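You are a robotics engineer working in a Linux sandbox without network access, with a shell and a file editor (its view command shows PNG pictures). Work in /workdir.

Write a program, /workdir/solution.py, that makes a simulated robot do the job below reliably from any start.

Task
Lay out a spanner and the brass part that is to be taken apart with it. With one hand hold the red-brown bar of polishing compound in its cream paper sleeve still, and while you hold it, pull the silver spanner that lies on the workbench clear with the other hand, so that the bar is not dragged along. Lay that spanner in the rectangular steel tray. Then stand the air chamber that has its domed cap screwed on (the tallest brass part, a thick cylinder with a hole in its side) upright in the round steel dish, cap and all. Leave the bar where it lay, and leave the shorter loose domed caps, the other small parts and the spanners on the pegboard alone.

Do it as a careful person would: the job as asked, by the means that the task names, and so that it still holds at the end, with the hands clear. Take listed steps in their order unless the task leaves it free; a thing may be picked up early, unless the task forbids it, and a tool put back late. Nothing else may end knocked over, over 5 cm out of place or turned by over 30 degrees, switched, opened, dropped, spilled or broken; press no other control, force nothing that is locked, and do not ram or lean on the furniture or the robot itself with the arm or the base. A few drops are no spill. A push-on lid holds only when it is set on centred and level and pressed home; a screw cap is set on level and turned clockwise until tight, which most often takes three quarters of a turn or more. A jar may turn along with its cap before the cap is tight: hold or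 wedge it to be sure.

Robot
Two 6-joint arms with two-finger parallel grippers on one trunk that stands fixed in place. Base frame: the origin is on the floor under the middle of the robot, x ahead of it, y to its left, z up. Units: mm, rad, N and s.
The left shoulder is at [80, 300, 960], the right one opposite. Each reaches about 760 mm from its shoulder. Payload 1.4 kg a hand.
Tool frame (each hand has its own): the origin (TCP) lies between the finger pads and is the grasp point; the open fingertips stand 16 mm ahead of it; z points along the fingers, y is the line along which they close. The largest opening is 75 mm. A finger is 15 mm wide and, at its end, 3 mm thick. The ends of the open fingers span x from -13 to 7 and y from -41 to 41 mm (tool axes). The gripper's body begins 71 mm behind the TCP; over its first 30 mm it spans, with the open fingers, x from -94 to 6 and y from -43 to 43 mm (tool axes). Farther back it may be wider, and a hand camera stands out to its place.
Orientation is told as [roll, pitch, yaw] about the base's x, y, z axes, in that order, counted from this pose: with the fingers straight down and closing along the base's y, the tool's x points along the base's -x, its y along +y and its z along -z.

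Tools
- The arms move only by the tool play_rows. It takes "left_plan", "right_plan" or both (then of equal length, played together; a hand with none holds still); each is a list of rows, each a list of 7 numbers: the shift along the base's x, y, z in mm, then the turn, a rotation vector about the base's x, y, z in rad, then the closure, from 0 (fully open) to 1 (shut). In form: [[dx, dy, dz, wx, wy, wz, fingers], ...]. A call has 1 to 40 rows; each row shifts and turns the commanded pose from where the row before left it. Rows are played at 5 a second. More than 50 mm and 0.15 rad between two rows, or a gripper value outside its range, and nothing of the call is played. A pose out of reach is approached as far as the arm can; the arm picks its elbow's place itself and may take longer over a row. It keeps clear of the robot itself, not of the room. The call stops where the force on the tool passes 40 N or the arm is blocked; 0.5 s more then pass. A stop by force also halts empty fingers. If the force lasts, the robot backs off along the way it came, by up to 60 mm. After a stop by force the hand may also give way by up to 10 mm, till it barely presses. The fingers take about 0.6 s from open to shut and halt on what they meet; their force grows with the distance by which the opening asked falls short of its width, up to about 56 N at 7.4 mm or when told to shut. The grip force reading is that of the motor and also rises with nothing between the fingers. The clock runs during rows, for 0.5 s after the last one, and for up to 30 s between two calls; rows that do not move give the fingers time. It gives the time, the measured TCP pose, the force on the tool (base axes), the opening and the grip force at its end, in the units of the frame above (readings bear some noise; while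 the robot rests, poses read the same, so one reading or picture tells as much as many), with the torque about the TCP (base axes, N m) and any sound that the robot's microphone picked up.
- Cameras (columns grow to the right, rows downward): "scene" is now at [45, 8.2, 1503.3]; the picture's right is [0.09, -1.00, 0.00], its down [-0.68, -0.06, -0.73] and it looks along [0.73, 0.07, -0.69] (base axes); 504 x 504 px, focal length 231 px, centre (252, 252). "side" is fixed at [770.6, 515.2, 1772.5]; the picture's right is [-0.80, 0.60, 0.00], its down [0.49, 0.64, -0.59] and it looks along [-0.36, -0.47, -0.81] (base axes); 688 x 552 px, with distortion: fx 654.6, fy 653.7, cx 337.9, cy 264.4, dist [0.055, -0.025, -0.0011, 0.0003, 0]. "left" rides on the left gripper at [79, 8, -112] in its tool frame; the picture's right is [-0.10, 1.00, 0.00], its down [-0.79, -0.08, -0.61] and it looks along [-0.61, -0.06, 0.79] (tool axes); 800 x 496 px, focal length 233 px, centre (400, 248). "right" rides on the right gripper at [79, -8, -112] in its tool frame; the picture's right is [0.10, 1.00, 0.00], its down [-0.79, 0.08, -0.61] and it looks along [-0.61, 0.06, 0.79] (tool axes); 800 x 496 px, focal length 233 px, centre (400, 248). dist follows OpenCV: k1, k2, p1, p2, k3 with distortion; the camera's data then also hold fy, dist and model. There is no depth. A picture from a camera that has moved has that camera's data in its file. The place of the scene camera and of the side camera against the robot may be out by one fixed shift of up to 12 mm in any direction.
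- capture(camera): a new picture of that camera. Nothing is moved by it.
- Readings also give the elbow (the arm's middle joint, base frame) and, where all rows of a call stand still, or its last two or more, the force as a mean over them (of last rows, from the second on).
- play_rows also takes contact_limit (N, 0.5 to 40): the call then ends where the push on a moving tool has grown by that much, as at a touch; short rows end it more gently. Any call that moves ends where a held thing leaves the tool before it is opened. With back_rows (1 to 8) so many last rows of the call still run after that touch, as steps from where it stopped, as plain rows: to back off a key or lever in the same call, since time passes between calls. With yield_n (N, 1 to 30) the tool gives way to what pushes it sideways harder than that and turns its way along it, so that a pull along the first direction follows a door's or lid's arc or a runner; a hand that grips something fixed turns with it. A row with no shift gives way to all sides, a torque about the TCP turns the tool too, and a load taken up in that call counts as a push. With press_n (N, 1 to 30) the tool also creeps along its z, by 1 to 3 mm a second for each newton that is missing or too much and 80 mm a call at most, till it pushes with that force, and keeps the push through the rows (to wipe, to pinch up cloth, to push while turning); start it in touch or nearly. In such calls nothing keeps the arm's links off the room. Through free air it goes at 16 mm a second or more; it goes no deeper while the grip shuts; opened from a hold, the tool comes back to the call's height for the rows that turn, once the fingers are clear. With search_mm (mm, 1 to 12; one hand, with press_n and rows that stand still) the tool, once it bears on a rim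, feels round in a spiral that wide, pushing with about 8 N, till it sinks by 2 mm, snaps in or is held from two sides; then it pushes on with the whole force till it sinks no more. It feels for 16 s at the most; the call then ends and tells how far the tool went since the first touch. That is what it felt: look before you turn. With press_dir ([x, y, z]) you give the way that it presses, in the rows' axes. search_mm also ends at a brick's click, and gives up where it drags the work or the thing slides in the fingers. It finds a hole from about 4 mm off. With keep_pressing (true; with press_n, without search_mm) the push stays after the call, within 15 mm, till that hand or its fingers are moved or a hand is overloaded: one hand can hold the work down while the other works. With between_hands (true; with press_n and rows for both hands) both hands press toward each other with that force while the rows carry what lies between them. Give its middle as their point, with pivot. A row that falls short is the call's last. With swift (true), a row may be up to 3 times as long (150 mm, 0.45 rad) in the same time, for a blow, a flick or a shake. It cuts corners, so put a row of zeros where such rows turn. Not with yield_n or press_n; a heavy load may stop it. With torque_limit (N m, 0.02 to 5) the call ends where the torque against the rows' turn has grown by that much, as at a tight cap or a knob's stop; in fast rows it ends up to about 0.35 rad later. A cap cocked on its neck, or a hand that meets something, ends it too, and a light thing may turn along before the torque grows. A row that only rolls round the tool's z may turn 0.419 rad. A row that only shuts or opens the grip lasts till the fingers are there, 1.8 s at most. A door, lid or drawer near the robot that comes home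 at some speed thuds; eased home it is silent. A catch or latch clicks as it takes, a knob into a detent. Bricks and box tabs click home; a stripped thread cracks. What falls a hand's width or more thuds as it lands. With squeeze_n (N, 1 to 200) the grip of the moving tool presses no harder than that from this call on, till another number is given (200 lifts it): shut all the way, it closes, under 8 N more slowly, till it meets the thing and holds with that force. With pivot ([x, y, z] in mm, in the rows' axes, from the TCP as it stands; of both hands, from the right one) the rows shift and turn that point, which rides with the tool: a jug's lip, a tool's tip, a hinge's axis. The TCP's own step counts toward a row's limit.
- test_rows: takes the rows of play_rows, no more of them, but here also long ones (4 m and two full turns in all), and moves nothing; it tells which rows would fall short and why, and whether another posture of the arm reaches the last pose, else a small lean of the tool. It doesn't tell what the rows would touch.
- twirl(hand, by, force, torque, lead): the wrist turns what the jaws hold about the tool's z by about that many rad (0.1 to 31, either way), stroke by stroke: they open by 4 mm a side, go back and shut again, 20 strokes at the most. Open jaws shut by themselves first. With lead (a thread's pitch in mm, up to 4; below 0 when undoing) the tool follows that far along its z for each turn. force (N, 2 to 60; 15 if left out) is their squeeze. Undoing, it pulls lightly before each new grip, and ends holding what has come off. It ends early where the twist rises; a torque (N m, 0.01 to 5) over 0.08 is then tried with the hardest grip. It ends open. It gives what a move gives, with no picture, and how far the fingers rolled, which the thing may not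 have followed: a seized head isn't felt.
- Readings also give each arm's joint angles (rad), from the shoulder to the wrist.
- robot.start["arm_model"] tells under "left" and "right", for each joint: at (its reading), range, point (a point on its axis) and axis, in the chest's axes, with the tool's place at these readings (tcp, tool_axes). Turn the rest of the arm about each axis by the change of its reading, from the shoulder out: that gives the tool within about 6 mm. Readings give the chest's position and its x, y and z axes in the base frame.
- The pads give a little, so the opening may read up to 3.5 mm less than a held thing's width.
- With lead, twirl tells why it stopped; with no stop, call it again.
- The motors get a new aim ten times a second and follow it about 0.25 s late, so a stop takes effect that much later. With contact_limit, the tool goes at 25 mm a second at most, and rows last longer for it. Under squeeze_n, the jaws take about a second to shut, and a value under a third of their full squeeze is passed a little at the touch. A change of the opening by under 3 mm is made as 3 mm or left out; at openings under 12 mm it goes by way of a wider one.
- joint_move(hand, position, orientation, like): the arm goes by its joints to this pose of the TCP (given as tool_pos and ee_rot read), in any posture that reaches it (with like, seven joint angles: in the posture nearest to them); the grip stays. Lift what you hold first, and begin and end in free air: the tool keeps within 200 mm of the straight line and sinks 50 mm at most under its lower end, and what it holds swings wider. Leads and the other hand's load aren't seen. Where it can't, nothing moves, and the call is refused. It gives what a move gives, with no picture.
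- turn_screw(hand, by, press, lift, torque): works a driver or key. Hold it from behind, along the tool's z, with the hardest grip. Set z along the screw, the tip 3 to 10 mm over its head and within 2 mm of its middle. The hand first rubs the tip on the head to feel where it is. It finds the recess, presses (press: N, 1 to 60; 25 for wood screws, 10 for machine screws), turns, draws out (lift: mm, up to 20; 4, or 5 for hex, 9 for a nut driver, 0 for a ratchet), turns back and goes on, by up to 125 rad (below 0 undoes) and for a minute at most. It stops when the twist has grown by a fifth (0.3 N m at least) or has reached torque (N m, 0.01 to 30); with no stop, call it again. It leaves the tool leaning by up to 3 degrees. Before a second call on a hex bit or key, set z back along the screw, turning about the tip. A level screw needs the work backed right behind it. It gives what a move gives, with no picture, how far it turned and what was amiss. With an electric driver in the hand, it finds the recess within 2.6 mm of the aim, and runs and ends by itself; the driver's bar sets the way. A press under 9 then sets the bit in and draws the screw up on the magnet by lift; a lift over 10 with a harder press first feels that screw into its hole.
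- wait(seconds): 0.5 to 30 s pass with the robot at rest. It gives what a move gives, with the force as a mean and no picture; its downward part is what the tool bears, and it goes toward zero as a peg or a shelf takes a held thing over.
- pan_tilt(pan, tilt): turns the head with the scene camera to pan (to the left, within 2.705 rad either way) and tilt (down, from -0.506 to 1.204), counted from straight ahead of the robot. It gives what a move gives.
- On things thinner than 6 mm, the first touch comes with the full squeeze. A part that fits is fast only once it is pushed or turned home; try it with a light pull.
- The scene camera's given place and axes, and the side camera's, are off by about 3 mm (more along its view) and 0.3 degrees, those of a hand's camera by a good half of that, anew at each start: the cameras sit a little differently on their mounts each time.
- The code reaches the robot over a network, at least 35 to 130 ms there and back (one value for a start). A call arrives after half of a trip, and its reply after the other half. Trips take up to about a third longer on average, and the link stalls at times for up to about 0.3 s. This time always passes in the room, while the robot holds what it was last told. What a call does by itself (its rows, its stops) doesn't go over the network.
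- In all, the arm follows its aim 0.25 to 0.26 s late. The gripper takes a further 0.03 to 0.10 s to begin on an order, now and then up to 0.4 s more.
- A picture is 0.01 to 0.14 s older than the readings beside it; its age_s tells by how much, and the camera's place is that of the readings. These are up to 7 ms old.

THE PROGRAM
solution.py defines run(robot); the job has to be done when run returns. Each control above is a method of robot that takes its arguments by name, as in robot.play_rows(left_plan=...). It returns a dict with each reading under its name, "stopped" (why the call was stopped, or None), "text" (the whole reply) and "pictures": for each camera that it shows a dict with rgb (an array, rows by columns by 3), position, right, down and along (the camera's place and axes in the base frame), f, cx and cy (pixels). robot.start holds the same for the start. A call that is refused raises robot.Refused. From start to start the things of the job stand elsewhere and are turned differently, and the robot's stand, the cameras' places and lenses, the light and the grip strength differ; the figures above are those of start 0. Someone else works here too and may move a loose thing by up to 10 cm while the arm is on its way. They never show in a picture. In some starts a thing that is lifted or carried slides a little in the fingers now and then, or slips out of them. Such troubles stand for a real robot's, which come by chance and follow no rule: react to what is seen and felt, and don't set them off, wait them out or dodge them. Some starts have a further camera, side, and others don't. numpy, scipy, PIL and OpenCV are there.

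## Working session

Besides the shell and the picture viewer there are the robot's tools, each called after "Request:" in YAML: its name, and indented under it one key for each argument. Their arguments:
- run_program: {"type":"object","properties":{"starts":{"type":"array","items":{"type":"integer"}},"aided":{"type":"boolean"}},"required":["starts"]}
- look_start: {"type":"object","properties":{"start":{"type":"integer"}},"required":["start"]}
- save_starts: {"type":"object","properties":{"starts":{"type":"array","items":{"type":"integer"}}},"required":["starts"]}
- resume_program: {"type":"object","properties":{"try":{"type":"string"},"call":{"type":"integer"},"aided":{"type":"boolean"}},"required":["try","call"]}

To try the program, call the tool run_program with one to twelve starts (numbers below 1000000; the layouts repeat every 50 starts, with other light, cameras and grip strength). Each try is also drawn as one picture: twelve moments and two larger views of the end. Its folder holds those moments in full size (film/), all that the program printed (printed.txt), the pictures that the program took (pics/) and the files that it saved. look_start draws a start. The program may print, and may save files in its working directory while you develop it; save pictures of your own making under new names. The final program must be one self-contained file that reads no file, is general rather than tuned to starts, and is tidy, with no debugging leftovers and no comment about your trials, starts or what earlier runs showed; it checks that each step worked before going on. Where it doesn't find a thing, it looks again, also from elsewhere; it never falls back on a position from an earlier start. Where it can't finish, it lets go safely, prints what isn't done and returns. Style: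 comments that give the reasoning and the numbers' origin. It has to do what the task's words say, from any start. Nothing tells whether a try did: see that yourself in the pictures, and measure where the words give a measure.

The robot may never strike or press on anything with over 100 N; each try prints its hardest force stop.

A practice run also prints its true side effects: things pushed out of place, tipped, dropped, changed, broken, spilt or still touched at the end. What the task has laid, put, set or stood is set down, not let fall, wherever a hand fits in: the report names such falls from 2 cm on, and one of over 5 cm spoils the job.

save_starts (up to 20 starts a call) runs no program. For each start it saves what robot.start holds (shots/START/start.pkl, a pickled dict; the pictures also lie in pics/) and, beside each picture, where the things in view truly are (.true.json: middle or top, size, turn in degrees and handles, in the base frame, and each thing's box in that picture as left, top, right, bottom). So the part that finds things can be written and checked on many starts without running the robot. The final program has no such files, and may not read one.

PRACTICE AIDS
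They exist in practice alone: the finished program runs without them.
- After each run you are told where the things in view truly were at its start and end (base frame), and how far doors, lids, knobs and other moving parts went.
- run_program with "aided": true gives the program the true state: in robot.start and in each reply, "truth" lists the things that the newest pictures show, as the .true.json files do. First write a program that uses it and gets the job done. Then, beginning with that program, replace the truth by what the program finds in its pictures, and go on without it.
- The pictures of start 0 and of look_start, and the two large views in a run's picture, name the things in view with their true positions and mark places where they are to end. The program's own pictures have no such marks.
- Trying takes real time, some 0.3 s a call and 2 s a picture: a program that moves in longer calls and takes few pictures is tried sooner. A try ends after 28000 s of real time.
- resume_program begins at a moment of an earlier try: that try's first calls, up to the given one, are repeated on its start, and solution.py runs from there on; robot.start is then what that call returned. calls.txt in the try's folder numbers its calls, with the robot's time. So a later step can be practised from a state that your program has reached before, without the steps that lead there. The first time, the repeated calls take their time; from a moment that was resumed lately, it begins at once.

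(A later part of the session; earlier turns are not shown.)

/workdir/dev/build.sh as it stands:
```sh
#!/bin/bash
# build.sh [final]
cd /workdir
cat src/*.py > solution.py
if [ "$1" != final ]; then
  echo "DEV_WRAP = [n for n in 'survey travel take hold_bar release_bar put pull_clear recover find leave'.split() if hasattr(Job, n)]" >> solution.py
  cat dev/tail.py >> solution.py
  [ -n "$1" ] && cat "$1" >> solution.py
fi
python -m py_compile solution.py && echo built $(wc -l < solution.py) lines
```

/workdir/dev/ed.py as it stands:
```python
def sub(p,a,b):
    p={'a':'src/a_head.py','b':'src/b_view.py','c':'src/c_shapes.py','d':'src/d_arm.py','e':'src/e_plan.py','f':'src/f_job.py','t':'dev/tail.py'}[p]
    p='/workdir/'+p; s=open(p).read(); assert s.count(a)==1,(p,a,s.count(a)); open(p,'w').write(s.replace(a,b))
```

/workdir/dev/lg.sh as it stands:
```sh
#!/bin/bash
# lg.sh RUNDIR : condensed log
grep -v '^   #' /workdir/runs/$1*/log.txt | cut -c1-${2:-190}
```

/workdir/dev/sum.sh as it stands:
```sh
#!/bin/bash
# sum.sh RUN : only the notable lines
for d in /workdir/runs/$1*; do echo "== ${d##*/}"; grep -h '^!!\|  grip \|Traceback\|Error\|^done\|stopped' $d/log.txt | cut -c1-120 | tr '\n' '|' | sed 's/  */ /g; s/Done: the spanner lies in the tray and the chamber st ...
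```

```bash
cd /workdir/dev && cat > e_tmp.py <<'EOF'
from ed import sub
sub('f', """        # Under a spanner that lies on a rim there is nothing to feel, and heights are known to 5 mm.
""", """        # Under a spanner that lies on a rim there is nothing to feel; its height is known to 5 mm.
""")
sub('e', "costs = 2 + (tilt / 40) ** 2 + ((pitch - 25) / 40) ** 2", "costs = 3 + (tilt / 40) ** 2 + ((pitch - 25) / 40) ** 2")
EOF
python e_tmp.py && cd .. && dev/build.sh && cat src/b_view.py
```

```text
built 1869 lines
# ---------------------------------------------------------------- pictures

CORNERS = 0.8 * np.column_stack(combinations(*[(-1, 1)] * 3))   # stand in for a unit sphere


def blur(image, sigma):
    return cv2.GaussianBlur(image, (0, 0), sigma)


def sample(image, uv):
    """Image values at any array of (column, row); zero outside the image."""
    flat = np.asarray(uv, np.float32).reshape(-1, 2)
    # cv2.remap takes no more than 32767 rows or columns, hence the folding.
    folded = np.pad(flat, ((0, -len(flat) % 1024), (0, 0))).reshape(-1, 1024, 2)
    values = cv2.remap(image, folded, None, cv2.INTER_LINEAR).reshape((-1,) + image.shape[2:])
    return values[:len(flat)].reshape(uv.shape[:-1] + image.shape[2:])


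def disc(radius):
    return cv2.getStructuringElement(cv2.MORPH_ELLIPSE, (2 * radius + 1,) * 2)


class View:
    """One picture with its camera's pose. Log colours make all cues free of the exposure."""

    def __init__(self, picture):
        self.log = np.log(picture["rgb"].astype(np.float32) + 8)
        red, green, blue = np.moveaxis(blur(self.log, 0.6), 2, 0)
        self.colour = np.dstack([(red + green + blue) / 3, red - green, green - blue])
        self.ground = None          # the bare bench's colour in each cell of the bench map
        self.camera = pose(picture["position"], Rotation.from_matrix(np.column_stack(
            [picture["right"], picture["down"], picture["along"]])).as_matrix())
        self.focal = picture["f"]
        self.centre = np.array([picture["cx"], picture["cy"]]) - 0.5
        self.free = np.pad(np.ones(np.subtract(self.log.shape[:2], 4), np.float32), 2)
        self.fields = {}
        self.changed = None         # per pixel, from 0 to 1, against an earlier picture

    def compare_with(self, earlier):
        """Grain and moving shadows change a pixel by under 0.08, and a thing by 0.2 or more.
        What is hidden in the earlier view counts as changed."""
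        change = blur(self.log - earlier.log, 0.8)
        change = cv2.dilate(abs(change - np.median(change, (0, 1))).mean(2), disc(1))
        change = np.clip(change / 0.12 - 0.67, 1 - earlier.free, 1)
        self.changed = np.where(self.free, change, np.float32(0.7))

    def project(self, points):
        local = (points - place(self.camera)) @ axes(self.camera)
        return local[..., :2] * self.focal / np.maximum(local[..., 2:], 1e-3) + self.centre

    def hide(self, spheres):
        """Leave out of all judging what the convex hull of these spheres covers."""
        points = (spheres[:, None, :3] + spheres[:, None, 3:] * CORNERS).reshape(-1, 3)
        ahead = points[(points - place(self.camera)) @ self.camera[:3, 2] > 10]
        if len(ahead):
            hull = cv2.convexHull(np.clip(self.project(ahead), -5000, 5000).astype(np.int32))
            cv2.polylines(cv2.fillConvexPoly(self.free, hull, 0), [hull], True, 0, 5)
            self.fields = {}

    def edges(self, sigma):
        """Per pixel: the edge direction at twice its angle, and whether the pixel is of use.

        Doubling the angle drops the edge's sign, as steel may be lighter or darker than its
        ground. The strength levels off softly, so that glints don't outvote faint outlines.
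        """
        sigma = round(2 * sigma) / 2
        if sigma not in self.fields:
            dy, dx = np.gradient(blur(self.log, 0.8), axis=(0, 1))
            xx, xy, yy = [(a * b).mean(2) for a, b in ((dx, dx), (dx, dy), (dy, dy))]
            tensor = np.dstack([xx - yy, 2 * xy, xx + yy]) * self.free[..., None]
            grain = max(np.median(xx + yy), 0.006 ** 2)
            if sigma:
                tensor = blur(tensor, sigma)
            power = tensor[..., 2:] + 1e-9
            strength = np.sqrt(power) / (np.sqrt(power) + 3 * np.sqrt(grain))
            self.fields[sigma] = np.dstack([tensor[..., :2] / power * strength, self.free])
        return self.fields[sigma]


class BenchMap:
    """The bench top as the head camera saw it, laid out flat."""

    CELL = 2.0                          # finer than the head camera's 3 mm a pixel
    CORNER = np.array([260.0, -760.0])  # the map covers all that the arms can reach
    ROWS, COLUMNS = 760, 350

    def __init__(self, view):
        x, y = np.meshgrid(np.arange(self.COLUMNS) * self.CELL, np.arange(self.ROWS) * self.CELL)
        self.cells = np.dstack([x + self.CORNER[0], y + self.CORNER[1], 0 * x + BENCH])
        self.mottling, self.smooth = self.flatten(view)
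        self.bare = self.bare_in(view)
        self.learn_ground(view)

    @classmethod
    def cell_of(cls, points):
        return (points[..., :2] - cls.CORNER) / cls.CELL

    @classmethod
    def paint(cls, cells, points, value, margin, border=None):
        """Fill the points' hull, and draw a border that reaches margin mm to either side."""
        hull = cv2.convexHull(cls.cell_of(points).round().astype(np.int32))
        cv2.fillConvexPoly(cells, hull, value)
        cv2.polylines(cells, [hull], True, border or value, int(2 * margin / cls.CELL))

    def bare_in(self, view):
        """The cells in which a view shows the bare bench."""
        smooth = self.flatten(view)[1] > 0
        # Most of what is smooth 450 to 700 mm ahead is bench; its hue tells the rest of it.
        light, hue = np.split(sample(blur(view.colour, 1), view.project(self.cells)), [1], 2)
        ahead = smooth & (abs(self.cells[..., 0] - 575) < 125)
        if not ahead.any():
            return ahead
        alike = smooth & (abs(hue - np.median(hue[ahead], 0)) < (0.09, 0.2)).all(2)
        # The floors of tray and dish are smooth too. They outshine the bench round them by 0.3
        # or more, where its own sheen reaches 0.2, or else they are islands of under 20000 mm2.
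        total, weight = [blur(np.float32(a * alike), 150 / self.CELL) for a in (light[..., 0], 1)]
        alike &= light[..., 0] < total / (weight + 1e-6) + 0.27
        _, labels, stats, _ = cv2.connectedComponentsWithStats(alike.astype(np.uint8))
        return alike & (stats[labels, cv2.CC_STAT_AREA] * self.CELL ** 2 > 25000)

    def clutter(self, views, known):
        """Points 8 mm apart that fill whatever else may stand on the bench.

        A line of sight that ends on bare bench has passed through air, and nothing stands over
        air. The known things, given as points, count as air, and so does all before the bench.
        """
        bare = [np.float32(self.bare_in(view)) for view in views]
        behind_edge = np.maximum.accumulate(cv2.dilate(bare[0], np.ones((151, 1))), 1)
        in_sight = sample(views[0].free, views[0].project(self.cells))
        standing = cv2.erode(np.uint8(behind_edge * in_sight), disc(6))
        for points in known:
            self.paint(standing, points, 0, 16)
        standing, found = standing[::4, ::4], []
        for height in range(0, 200, 8):
            level = self.cells[::4, ::4] + height * UP
            for view, mask in zip(views, bare):
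                eye = place(view.camera)
                landing = eye + (level - eye) * (eye[2] - BENCH) / max(eye[2] - BENCH - height, 1)
                standing = standing * (sample(mask, self.cell_of(landing)) < 0.5)
            # Stains and shadows come out as slivers or up to 16 mm high, and are not counted.
            standing = cv2.morphologyEx(standing, cv2.MORPH_OPEN, np.ones((3, 3)))
            if height > 16:
                found.append(level[standing > 0])
        return np.concatenate(found)

    def learn_ground(self, view):
        """Sheen and shade change the bench's colour from place to place and view to view."""
        uv = view.project(self.cells)
        weight = (self.bare * (sample(view.free, uv) > 0.99)).astype(np.float32)[..., None]
        colour = sample(view.colour, uv) * weight
        overall = colour.sum((0, 1)) / (weight.sum() + 1e-6)
        colour, weight = blur(colour, 35 / self.CELL), blur(weight, 35 / self.CELL)[..., None]
        view.ground = (colour + 0.01 * overall) / (weight + 0.01)

    def flatten(self, view):
        """The mottling that a view shows in each cell, and the cells where it shows it."""
        uv = view.project(self.cells)
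        offset = self.cells - place(view.camera)
        depth = offset @ view.camera[:3, 2]
        pixel_length = depth / view.focal * np.linalg.norm(offset, axis=2) / -offset[..., 2]
        grey = view.log.mean(2)
        # Near a hand camera a cell spans several pixels, which must be averaged first.
        grey = np.where(depth < 0.6 * self.CELL * view.focal,
                        sample(blur(grey, 1.6), uv), sample(blur(grey, 0.6), uv))
        # Mottles are about 15 mm across and change by under 3 % a mm; things have steeper edges.
        seen = (sample(view.free, uv) > 0.99) & (pixel_length < 9)
        steep = np.hypot(*np.gradient(blur(grey, 1))) > 0.03 * self.CELL
        smooth = cv2.erode((seen & ~steep).astype(np.uint8), disc(2))
        smooth = cv2.morphologyEx(smooth, cv2.MORPH_OPEN, disc(3)).astype(np.float32)

        def mean(values, mm):
            return blur(values * smooth, mm / self.CELL) / (blur(smooth, mm / self.CELL) + 1e-4)

        # A band pass removes grain and lighting; damping by its local power tames shadows.
        band = mean(grey, 2.5) - mean(grey, 12)
        power = mean(band ** 2, 15)
        usual = np.median(power[smooth > 0]) if smooth.any() else 1.0
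        return (2 * band * np.sqrt(usual) / (power + usual) * smooth).astype(np.float32), smooth

    def register(self, view, tcp, guess=None):
        """Put a hand's view where its mottling matches the map's.

        Returns the correction (shift, and turn about the TCP) and the correlation reached.
        Without a guess, all turns up to 9 degrees are tried.
        """
        as_read = view.camera
        lever = place(as_read) - tcp

        def camera(fix):
            return pose(tcp + fix[:3] + turn(fix[3:]) @ lever, turn(fix[3:]) @ axes(as_read))

        def rays(fix, count):
            view.camera = camera(fix)
            values, smooth = self.flatten(view)
            chosen = np.flatnonzero(smooth)
            chosen = chosen[::len(chosen) // count + 1]
            offsets = self.cells.reshape(-1, 3)[chosen] - place(view.camera)
            return offsets @ turn(fix[3:]), values.ravel()[chosen]

        def landing(fix, directions):
            spin = turn(fix[3:])
            eye, down = tcp + fix[:3] + spin @ lever, directions @ spin.T
            return self.cell_of(eye + down * (BENCH - eye[2]) / np.minimum(down[:, 2:], -1e-3))

        def refine(fix, directions, values, layers):
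            # Gauss-Newton, tied weakly to the start so that a narrow view cannot wander off.
            start, tie = fix, 10 / np.array([6, 6, 6, 0.04, 0.04, 0.04]) ** 2
            nudges = np.diag([0.1, 0.1, 0.1, 1e-4, 1e-4, 1e-4])
            for _ in range(12):
                cells = landing(fix, directions)
                found = sample(layers, cells)
                mapped, slope, weight = found[:, 0], found[:, 1:3], found[:, 3]
                match = weight @ (values * mapped) / np.sqrt(
                    (weight @ values ** 2 + 20) * (weight @ mapped ** 2 + 20))
                miss = values - match * mapped
                jacobian = np.array([dot(landing(fix + n, directions) - cells, slope) / n.sum()
                                     for n in nudges])
                weighted = jacobian * weight / (1 + miss ** 2)
                fix = fix + np.linalg.solve(weighted @ jacobian.T * max(match, 0.3) + np.diag(tie),
                                            weighted @ miss - tie * (fix - start))
            return fix, match

        def layers_of(mottling):
            return np.dstack([mottling, *np.gradient(mottling)[::-1],
                              cv2.erode(self.smooth, disc(1))])

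        coarse = layers_of(blur(self.mottling, 1.5))
        directions, values = rays(np.zeros(6) if guess is None else guess, 3000)
        if len(values) < 300:
            return guess, 0.0
        starts = [guess]
        if guess is None:
            spins = np.radians(np.transpose(combinations(*[np.arange(-9, 9.1, 1.5)] * 3)))
            tries = np.pad(spins[np.linalg.norm(spins, axis=1) < np.radians(9.1)], ((0, 0), (3, 0)))
            fits = [values @ sample(coarse, landing(t, directions))[:, 0] for t in tries]
            starts = tries[np.argsort(fits)[-30:]]
        fix = max((refine(s, directions, values, coarse) for s in starts), key=lambda r: r[1])[0]
        fix, match = refine(fix, *rays(fix, 20000), layers_of(self.mottling))
        view.camera = camera(fix)
        self.learn_ground(view)
        return fix, match
```

Request:
run_program:
  starts: [210,250,223,260]
  aided: true

```text
start 210: the program ran to its end; ended at 362 s after 241 calls; force stops 0; side effects: none; picture: runs/026_start210/film.png
truly, at the start (base frame, mm): bar of polishing compound middle [407.0, 21.0, 893.0], turned 44.0 degrees; 13 mm spanner middle [599.0, -7.0, 884.0], turned -94.0 degrees; parts tray top [540.0, -236.0, 884.0], turned 36.0 degrees; air chamber middle [550.0, 190.0, 901.0], turned -90.0 degrees; dish top [436.0, 231.0, 894.0], turned -177.0 degrees; steel parts dish middle [436.0, 231.0, 901.0], turned -177.0 degrees; steel parts tray middle [540.0, -236.0, 891.0], turned 36.0 degrees; domed cap middle [550.0, 190.0, 942.0], turned -90.0 degrees; threaded pipe nipple middle [638.0, 248.0, 886.0], turned -77.0 degrees; threaded pipe nipple middle [643.0, 236.0, 886.0], turned -77.0 degrees; threaded pipe nipple middle [649.0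, 224.0, 886.0], turned -77.0 degrees; threaded pipe nipple middle [652.0, 210.0, 886.0], turned -81.0 degrees; threaded pipe nipple middle [653.0, 197.0, 886.0], turned -81.0 degrees; threaded pipe nipple middle [659.0, 185.0, 886.0], turned -79.0 degrees; threaded pipe nipple middle [660.0, 172.0, 886.0], turned -80.0 degrees; tin of wax middle [630.0, -470.0, 891.0], turned -90.0 degrees
truly, at the end (base frame, mm): bar of polishing compound middle [405.0, 23.0, 893.0], turned 45.0 degrees; 13 mm spanner middle [534.0, -239.0, 888.0], turned -175.0 degrees; parts tray top [534.0, -237.0, 884.0], turned 35.0 degrees; air chamber middle [439.0, 232.0, 915.0], turned -12.0 degrees; dish top [436.0, 231.0, 894.0], turned -177.0 degrees; domed cap middle [439.0, 232.0, 956.0], turned -12.0 degrees; steel parts dish middle [436.0, 231.0, 901.0], turned -177.0 degrees; steel parts tray middle [534.0, -237.0, 891.0], turned 35.0 degrees; clamp ram middle [690.0, -280.0, 1050.0], slid to 0.0 (shut 0.0, open 32.0); hand pump middle [680.0, -380.0, 1003.0], slid to -0.0 (shut 0.0, open 40.0); clamp lever middle [710.0, -258.0, 1090.0], turned to 0.0 degrees (shut 0.0, open 90.0); sealing pad middle [690.0, -280.0, 983.0], slid to -0.0 (shut 0.0, open 13.0); threaded pipe nipple middle [638.0, 248.0, 886.0], turned -77.0 degrees; threaded pipe nipple middle [643.0, 236.0, 886.0], turned -77.0 degrees; threaded pipe nipple middle [649.0, 224.0, 886.0], turned -77.0 degrees; vent button middle [670.0, -335.0, 912.0], slid to -0.0 (shut 0.0, open 4.0)
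truly, parts that move: vent button slides from 0 (shut) to 4 (open) mm: -0 at the start, -0 to -0 on the way, -0 at the end; parts scale tare button slides from 0 (shut) to 2 (open) mm: -0 at the start, -0 to -0 on the way, -0 at the end; sealing pad slides from 0 (shut) to 13 (open) mm: -0 at the start, -0 to -0 on the way, -0 at the end; hand pump slides from 0 (shut) to 40 (open) mm: -0 at the start, -0 to -0 on the way, -0 at the end; clamp ram slides from 0 (shut) to 32 (open) mm: 0 at the start, 0 to 0 on the way, 0 at the end; clamp lever turns from 0 (shut) to 90 (open) degrees: 0 at the start, 0 to 0 on the way, 0 at the end; gauge needle turns from 0 (shut) to 275 (open) degrees: -0 at the start, -0 to -0 on the way, -0 at the end
Trying again: the spanner first had to be raked within reach.
Trying again: the spanner has not come to rest.
Trying again: the spanner has not come to rest.
Trying again: the tray has moved.
Trying again: there is no room to set the spanner down.
Trying again: there is no room to set the spanner down.
Trying again: there is no room to set the spanner down.
Trying again: there is no room to set the spanner down.
Done: the spanner lies in the tray and the chamber stands in the dish.

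start 250: the program ran to its end; ended at 344 s after 215 calls; force stops 0; side effects: none; picture: runs/026_start250/film.png
truly, at the start (base frame, mm): bar of polishing compound middle [562.0, 51.0, 893.0], turned -15.0 degrees; 13 mm spanner middle [625.0, -85.0, 884.0], turned 137.0 degrees; parts tray top [620.0, -289.0, 884.0], turned -106.0 degrees; air chamber middle [600.0, 190.0, 901.0], turned -90.0 degrees; dish top [499.0, 359.0, 894.0], turned -149.0 degrees; steel parts dish middle [499.0, 359.0, 901.0], turned -149.0 degrees; steel parts tray middle [620.0, -289.0, 891.0], turned -106.0 degrees; domed cap middle [600.0, 190.0, 942.0], turned -90.0 degrees; threaded pipe nipple middle [688.0, 248.0, 886.0], turned -77.0 degrees; threaded pipe nipple middle [693.0, 236.0, 886.0], turned -77.0 degrees; threaded pipe nipple middle [699.0, 224.0, 886.0], turned -77.0 degrees; threaded pipe nipple middle [702.0, 210.0, 886.0], turned -81.0 degrees; threaded pipe nipple middle [703.0, 197.0, 886.0], turned -81.0 degrees; tin of wax middle [680.0, -470.0, 891.0], turned -90.0 degrees; lid of the wax tin middle [680.0, -470.0, 900.0], turned -90.0 degrees; threaded pipe nipple middle [709.0, 185.0, 886.0], turned -79.0 degrees
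truly, at the end (base frame, mm): bar of polishing compound middle [563.0, 50.0, 893.0], turned -16.0 degrees; 13 mm spanner middle [620.0, -293.0, 888.0], turned -136.0 degrees; parts tray top [620.0, -290.0, 884.0], turned -105.0 degrees; air chamber middle [503.0, 362.0, 915.0], turned -166.0 degrees; dish top [499.0, 359.0, 894.0], turned -149.0 degrees; domed cap middle [503.0, 362.0, 956.0], turned -166.0 degrees; steel parts dish middle [499.0, 359.0, 901.0], turned -149.0 degrees; steel parts tray middle [620.0, -290.0, 891.0], turned -105.0 degrees; clamp ram middle [740.0, -280.0, 1050.0], slid to 0.0 (shut 0.0, open 32.0); hand pump middle [730.0, -380.0, 1003.0], slid to -0.0 (shut 0.0, open 40.0); clamp lever middle [760.0, -258.0, 1090.0], turned to 0.0 degrees (shut 0.0, open 90.0); sealing pad middle [740.0, -280.0, 983.0], slid to -0.0 (shut 0.0, open 13.0); threaded pipe nipple middle [688.0, 248.0, 886.0], turned -77.0 degrees; vent button middle [720.0, -335.0, 912.0], slid to -0.0 (shut 0.0, open 4.0); threaded pipe nipple middle [693.0, 236.0, 886.0], turned -77.0 degrees; threaded pipe nipple middle [699.0, 224.0, 886.0], turned -77.0 degrees
truly, parts that move: vent button slides from 0 (shut) to 4 (open) mm: -0 at the start, -0 to -0 on the way, -0 at the end; sealing pad slides from 0 (shut) to 13 (open) mm: -0 at the start, -0 to -0 on the way, -0 at the end; hand pump slides from 0 (shut) to 40 (open) mm: -0 at the start, -0 to -0 on the way, -0 at the end; clamp ram slides from 0 (shut) to 32 (open) mm: 0 at the start, 0 to 0 on the way, 0 at the end; clamp lever turns from 0 (shut) to 90 (open) degrees: 0 at the start, 0 to 0 on the way, 0 at the end; gauge needle turns from 0 (shut) to 275 (open) degrees: -0 at the start, -0 to -0 on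 the way, -0 at the end
Trying again: the spanner first had to be raked within reach.
Trying again: the spanner has moved.
Trying again: the spanner has moved.
Trying again: the spanner has moved.
Trying again: the spanner has moved.
Trying again: the spanner first had to be raked within reach.
Done: the spanner lies in the tray and the chamber stands in the dish.

start 223: the program ran to its end; ended at 219 s after 137 calls; force stops 0; side effects: none; picture: runs/026_start223/film.png
truly, at the start (base frame, mm): bar of polishing compound middle [464.0, 34.0, 893.0], turned 62.0 degrees; 13 mm spanner middle [562.0, -127.0, 884.0], turned 121.0 degrees; parts tray top [543.0, -319.0, 884.0], turned -22.0 degrees; air chamber middle [600.0, 140.0, 901.0], turned -90.0 degrees; dish top [501.0, 303.0, 894.0], turned -8.0 degrees; steel parts dish middle [501.0, 303.0, 901.0], turned -8.0 degrees; steel parts tray middle [543.0, -319.0, 891.0], turned -22.0 degrees; domed cap middle [600.0, 140.0, 942.0], turned -90.0 degrees; threaded pipe nipple middle [688.0, 198.0, 886.0], turned -77.0 degrees; threaded pipe nipple middle [693.0, 186.0, 886.0], turned -77.0 degrees; threaded pipe nipple middle [699.0, 174.0, 886.0], turned -77.0 degrees; threaded pipe nipple middle [702.0, 160.0, 886.0], turned -81.0 degrees; vent button middle [720.0, -385.0, 912.0], slid to -0.0 (shut 0.0, open 4.0); threaded pipe nipple middle [703.0, 147.0, 886.0], turned -81.0 degrees; tin of wax middle [680.0, -520.0, 891.0], turned -90.0 degrees; lid of the wax tin middle [680.0, -520.0, 900.0], turned -90.0 degrees
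truly, at the end (base frame, mm): bar of polishing compound middle [465.0, 33.0, 893.0], turned 62.0 degrees; 13 mm spanner middle [544.0, -324.0, 888.0], turned -50.0 degrees; parts tray top [543.0, -323.0, 884.0], turned -21.0 degrees; air chamber middle [504.0, 304.0, 915.0], turned -12.0 degrees; dish top [501.0, 303.0, 894.0], turned -8.0 degrees; domed cap middle [504.0, 304.0, 956.0], turned -12.0 degrees; steel parts dish middle [501.0, 303.0, 901.0], turned -8.0 degrees; steel parts tray middle [543.0, -323.0, 891.0], turned -21.0 degrees; clamp ram middle [740.0, -330.0, 1050.0], slid to 0.0 (shut 0.0, open 32.0); clamp lever middle [760.0, -308.0, 1090.0], turned to 0.0 degrees (shut 0.0, open 90.0); sealing pad middle [740.0, -330.0, 983.0], slid to -0.0 (shut 0.0, open 13.0); hand pump middle [730.0, -430.0, 1003.0], slid to -0.0 (shut 0.0, open 40.0); threaded pipe nipple middle [688.0, 198.0, 886.0], turned -77.0 degrees; vent button middle [720.0, -385.0, 912.0], slid to -0.0 (shut 0.0, open 4.0); threaded pipe nipple middle [693.0, 186.0, 886.0], turned -77.0 degrees; threaded pipe nipple middle [699.0, 174.0, 886.0], turned -77.0 degrees
truly, parts that move: vent button slides from 0 (shut) to 4 (open) mm: -0 at the start, -0 to -0 on the way, -0 at the end; sealing pad slides from 0 (shut) to 13 (open) mm: -0 at the start, -0 to -0 on the way, -0 at the end; clamp ram slides from 0 (shut) to 32 (open) mm: 0 at the start, 0 to 0 on the way, 0 at the end; hand pump slides from 0 (shut) to 40 (open) mm: -0 at the start, -0 to -0 on the way, -0 at the end; clamp lever turns from 0 (shut) to 90 (open) degrees: 0 at the start, 0 to 0 on the way, 0 at the end
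Trying again: the spanner first had to be raked within reach.
Done: the spanner lies in the tray and the chamber stands in the dish.

start 260: the program ran to its end; ended at 252 s after 152 calls; force stops 0; side effects: none; picture: runs/026_start260/film.png
truly, at the start (base frame, mm): bar of polishing compound middle [407.0, 21.0, 893.0], turned 44.0 degrees; 13 mm spanner middle [599.0, -7.0, 884.0], turned -94.0 degrees; parts tray top [540.0, -236.0, 884.0], turned 36.0 degrees; air chamber middle [550.0, 190.0, 901.0], turned -90.0 degrees; dish top [436.0, 231.0, 894.0], turned -177.0 degrees; steel parts dish middle [436.0, 231.0, 901.0], turned -177.0 degrees; steel parts tray middle [540.0, -236.0, 891.0], turned 36.0 degrees; domed cap middle [550.0, 190.0, 942.0], turned -90.0 degrees; threaded pipe nipple middle [638.0, 248.0, 886.0], turned -77.0 degrees; threaded pipe nipple middle [643.0, 236.0, 886.0], turned -77.0 degrees; threaded pipe nipple middle [649.0, 224.0, 886.0], turned -77.0 degrees; threaded pipe nipple middle [652.0, 210.0, 886.0], turned -81.0 degrees; threaded pipe nipple middle [653.0, 197.0, 886.0], turned -81.0 degrees; threaded pipe nipple middle [659.0, 185.0, 886.0], turned -79.0 degrees; threaded pipe nipple middle [660.0, 172.0, 886.0], turned -80.0 degrees; tin of wax middle [630.0, -470.0, 891.0], turned -90.0 degrees
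truly, at the end (base frame, mm): bar of polishing compound middle [405.0, 23.0, 893.0], turned 44.0 degrees; 13 mm spanner middle [543.0, -236.0, 888.0], turned -175.0 degrees; parts tray top [539.0, -236.0, 884.0], turned 35.0 degrees; air chamber middle [438.0, 233.0, 915.0], turned -15.0 degrees; dish top [436.0, 231.0, 894.0], turned -177.0 degrees; domed cap middle [438.0, 233.0, 956.0], turned -15.0 degrees; steel parts dish middle [436.0, 231.0, 901.0], turned -177.0 degrees; steel parts tray middle [539.0, -236.0, 891.0], turned 35.0 degrees; clamp ram middle [690.0, -280.0, 1050.0], slid to 0.0 (shut 0.0, open 32.0); hand pump middle [680.0, -380.0, 1003.0], slid to -0.0 (shut 0.0, open 40.0); clamp lever middle [710.0, -258.0, 1090.0], turned to 0.0 degrees (shut 0.0, open 90.0); sealing pad middle [690.0, -280.0, 983.0], slid to -0.0 (shut 0.0, open 13.0); threaded pipe nipple middle [638.0, 248.0, 886.0], turned -77.0 degrees; threaded pipe nipple middle [643.0, 236.0, 886.0], turned -77.0 degrees; vent button middle [670.0, -335.0, 912.0], slid to -0.0 (shut 0.0, open 4.0); threaded pipe nipple middle [649.0, 224.0, 886.0], turned -77.0 degrees
truly, parts that move: vent button slides from 0 (shut) to 4 (open) mm: -0 at the start, -0 to -0 on the way, -0 at the end; sealing pad slides from 0 (shut) to 13 (open) mm: -0 at the start, -0 to -0 on the way, -0 at the end; hand pump slides from 0 (shut) to 40 (open) mm: -0 at the start, -0 to -0 on the way, -0 at the end; clamp ram slides from 0 (shut) to 32 (open) mm: 0 at the start, 0 to 0 on the way, 0 at the end; clamp lever turns from 0 (shut) to 90 (open) degrees: 0 at the start, 0 to 0 on the way, 0 at the end; gauge needle turns from 0 (shut) to 275 (open) degrees: -0 at the start, -0 to -0 on the way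, -0 at the end
Trying again: the spanner first had to be raked within reach.
Trying again: the arms are in each other's way.
Done: the spanner lies in the tray and the chamber stands in the dish.
```

```bash
cd /workdir && dev/sum.sh 026; dev/lg.sh 026_start250 170 | grep -v 'found bar\|found tray\|found dish\|found chamber\|travel' | head -90
```

```text
== 026_start210
 grip u0 z20 yaw-0 tilt-6 pitch10| grip RAKE right u45 v18 yaw135 tilt10 pitch48|!! Trying again: the spanner first had to be raked within reach.| grip u4 z17 yaw180 tilt6 pitch48|!! Trying again: the spanner has not come to rest.|!! Trying again: the spanner has not come to rest.|!! Trying again: the tray has moved.|!! Trying again: there is no room to set the spanner down.|!! Trying again: there is no room to set the spanner down.|!! Trying again: there is no room to set the spanner down.|!! Trying again: there is no room to set the spanner down.| grip u-11 z17 yaw180 tilt0 pitch24| grip u4 z28 yaw-30 tilt0 pitch30|!! OK.|done 706s 403MB gaps {'arm': (5, 66)}|
== 026_start223
 grip u0 z22 yaw-0 tilt-12 pitch-0| grip RAKE right u-40 v-23 yaw-75 tilt-10 pitch24|!! Trying again: the spanner first had to be raked within reach.| grip u4 z17 yaw-0 tilt0 pitch24| grip u7 z27 yaw-15 tilt0 pitch40|!! OK.|done 378s 358MB gaps {}|
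== 026_start250
 grip u-48 z17 yaw-0 tilt0 pitch40| grip RAKE right u43 v-20 yaw-135 tilt10 pitch36|!! Trying again: the spanner first had to be raked within reach.| grip u4 z17 yaw180 tilt0 pitch40|!! Trying again: the spanner has moved.| grip u4 z17 yaw180 tilt0 pitch40|!! Trying again: the spanner has moved.| grip u-11 z17 yaw180 tilt0 pitch40|!! Trying again: the spanner has moved.| grip u4 z17 yaw180 tilt0 pitch40|!! Trying again: the spanner has moved.| grip RAKE right u-38 v29 yaw165 tilt30 pitch24|!! Trying again: the spanner first had to be raked within reach.| grip u4 z17 yaw180 tilt0 pitch40| grip u6 z27 yaw30 tilt0 pitch40|!! OK.|done 691s 390MB gaps {'arm': (9, 33)}|
== 026_start260
 grip u0 z20 yaw-0 tilt-6 pitch10| grip RAKE right u43 v16 yaw135 tilt0 pitch48|!! Trying again: the spanner first had to be raked within reach.| grip u19 z16 yaw180 tilt0 pitch48|!! Trying again: the arms are in each other's way.| grip u19 z17 yaw180 tilt6 pitch48| grip u4 z28 yaw-30 tilt0 pitch30|!! OK.|done 474s 355MB gaps {}|
   0s survey 
   9s find [<<run_path>.View ob
  view #9 l m0.81 [-3.5  5.1 -2.9] [-1.3  3.8  1.3]
  view #10 r m0.81 [-6.9  2.5  0.8] [ 1.7 -0.5 -0.9]
  found spanner [620.3 -82.9 880. ] y137 t0 edge 0.51 score 0.47 true [625. -85. 884.] y137 t1
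  30s hold_bar 
  36s take left bar 67
  grip u-48 z17 yaw-0 tilt0 pitch40
  view #13 l m0.66 [-2.2 12.7 -9.7] [-1.1  3.7  0.8]
  look bar [558.4  54.4 880. ] y-15 t0 edge 0.66 col 1.00 free 1.00 true [562.  51. 893.] y-15 t0
  descended to +20.1 (until 24), off line 2.9
  view #17 l m0.49 [-3.4 12.7 -9.6] [-1.   3.6  0.6]
  look bar [558.4  54.5 880. ] y-16 t0 edge 0.60 col 1.00 free 1.00 true [562.  51. 893.] y-15 t0
  descended to +0.2 (until -12), off line 1.3
  gripped 36.0
  grip RAKE right u43 v-20 yaw-135 tilt10 pitch36
  view #28 r m0.80 [-7.3  0.7  0.2] [ 1.4 -0.4 -0.5]
  look spanner [621.5 -82.6 880. ] y137 t0 edge 0.53 col 0.86 free 1.00 true [625. -85. 884.] y137 t1
  descended to +21.0 (until 24), off line 1.0
  view #32 r m0.66 [-7.9  0.3  0.3] [ 1.3 -0.4 -0.6]
  look spanner [620.8 -81.9 880. ] y137 t0 edge 0.54 col 0.61 free 1.00 true [625. -85. 884.] y137 t1
  descended to -1.4 (until -12), off line 2.0
  predicted spanner [ 604.  -111.6  880. ] y164 t0
!! Trying again: the spanner first had to be raked within reach.
 119s recover spanner the spanner first ha
 129s find 
  view #50 r m0.81 [-6.8  3.2  0.9] [ 1.7 -0.4 -0.7]
  found spanner [ 582.1 -122.   879.7] y164 t0 edge 0.53 score 0.51 true [ 585. -125.  884.] y164 t1
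  MISSING dish [498.8 364.3 880. ] y0 t0 edge 0.08 score 0.06 true [499. 359. 901.] y-149 t0
  MISSING chamber [597.6 192.4 880. ] y0 t0 edge 0.00 score 0.00 true [600. 190. 901.] y-90 t0
 143s take right spanner 2659
  grip u4 z17 yaw180 tilt0 pitch40
  view #53 r m0.70 [-7.4  3.1  0.1] [ 1.4 -0.7 -0.7]
  look spanner [ 582.7 -121.   879.7] y165 t0 edge 0.49 col 0.78 free 1.00 true [ 585. -125.  884.] y164 t1
  descended to +22.1 (until 24), off line 1.6
  view #58 r m0.49 [-9.6  3.6  0.7] [ 1.5 -0.8 -0.4]
  look spanner [ 605.4 -197.7  900. ] y-27 t11 edge 0.58 col 1.00 free 0.72 true [ 585. -125.  884.] y164 t1
!! Trying again: the spanner has moved.
 174s recover spanner the spanner has move
 187s find 
  view #65 r m0.81 [-6.5  3.3  1.1] [ 1.7 -0.4 -0.7]
  found spanner [ 582.1 -122.   879.7] y164 t0 edge 0.53 score 0.51 true [ 585. -125.  884.] y164 t1
  MISSING dish [498.8 364.3 880. ] y0 t0 edge 0.09 score 0.06 true [499. 359. 901.] y-149 t0
  MISSING chamber [597.6 192.4 880. ] y0 t0 edge -0.00 score -0.00 true [600. 190. 901.] y-90 t0
 200s take right spanner 2659
  grip u4 z17 yaw180 tilt0 pitch40
  view #68 r m0.70 [-7.   3.2  0.1] [ 1.4 -0.7 -0.7]
  look spanner [ 582.3 -121.7  879.7] y164 t0 edge 0.48 col 0.80 free 1.00 true [ 585. -125.  884.] y164 t1
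  descended to +23.8 (until 24), off line 1.0
  view #72 r m0.53 [-8.6  4.3  0.7] [ 1.3 -0.8 -0.5]
  look spanner [ 580.3 -206.9  900.7] y168 t11 edge 0.55 col 1.00 free 0.81 true [ 585. -125.  884.] y164 t1
!! Trying again: the spanner has moved.
 232s recover spanner the spanner has move
 245s find 
  view #79 r m0.81 [-7.  3.  1.] [ 1.6 -0.4 -0.8]
  found spanner [ 581.8 -121.8  879.7] y164 t0 edge 0.53 score 0.51 true [ 585. -125.  884.] y164 t1
  MISSING dish [498.8 364.3 880. ] y0 t0 edge 0.09 score 0.08 true [499. 359. 901.] y-149 t0
  MISSING chamber [597.6 192.4 880. ] y0 t0 edge -0.00 score -0.00 true [600. 190. 901.] y-90 t0
 258s take right spanner 2119
  grip u-11 z17 yaw180 tilt0 pitch40
  view #82 r m0.70 [-7.2  2.8 -0.4] [ 1.4 -0.6 -0.7]
  look spanner [ 582.4 -120.7  879.7] y164 t0 edge 0.47 col 0.69 free 1.00 true [ 585. -125.  884.] y164 t1
  descended to +24.3 (until 24), off line 1.8
  view #86 r m0.51 [-9.   4.7  1.1] [ 1.5 -0.6 -0.6]
  look spanner [ 626.1 -215.   899.1] y110 t11 edge 0.46 col 1.00 free 0.76 true [ 585. -125.  884.] y164 t1
!! Trying again: the spanner has moved.
 290s recover spanner the spanner has move
 303s find 
  view #93 r m0.81 [-6.8  3.5  1.1] [ 1.6 -0.4 -0.7]
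  found spanner [ 582.1 -121.9  879.7] y164 t0 edge 0.53 score 0.52 true [ 585. -125.  884.] y164 t1
  MISSING dish [498.8 364.3 880. ] y0 t0 edge 0.09 score 0.07 true [499. 359. 901.] y-149 t0
  MISSING chamber [597.6 192.4 880. ] y0 t0 edge 0.00 score 0.00 true [600. 190. 901.] y-90 t0
 316s take right spanner 2659
  grip u4 z17 yaw180 tilt0 pitch40
  view #96 r m0.66 [-7.7  3.3  0.5] [ 1.5 -0.7 -0.6]
  look spanner [ 582.3 -121.7  879.7] y164 t0 edge 0.47 col 0.78 free 1.00 true [ 585. -125.  884.] y164 t1
  descended to +24.3 (until 24), off line 1.0
  view #99 r m0.55 [-8.8  4.5  0.3] [ 1.4 -0.8 -0.4]
  look spanner [ 580.5 -208.6  900.7] y168 t11 edge 0.56 col 1.00 free 0.81 true [ 585. -125.  884.] y164 t1
!! Trying again: the spanner has moved.
 344s recover spanner the spanner has move
 355s find 
  view #106 r m0.81 [-7.   3.3  0.7] [ 1.7 -0.4 -0.8]
  found spanner [ 582.  -121.9  879.7] y164 t0 edge 0.53 score 0.51 true [ 585. -125.  884.] y164 t1
  MISSING dish [498.8 364.3 880. ] y0 t0 edge 0.09 score 0.07 true [499. 359. 901.] y-149 t0
  MISSING chamber [597.6 192.4 880. ] y0 t0 edge -0.00 score -0.00 true [600. 190. 901.] y-90 t0
  grip RAKE right u-38 v29 yaw165 tilt30 pitch24
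  view #109 r m0.83 [-8.1  0.9  2.5] [ 1.4 -0.4 -0.8]
  look spanner [ 581.5 -120.4  879.7] y164 t0 edge 0.63 col 0.92 free 0.69 true [ 585. -125.  884.] y164 t1
  descended to +25.1 (until 24), off line 1.9
```

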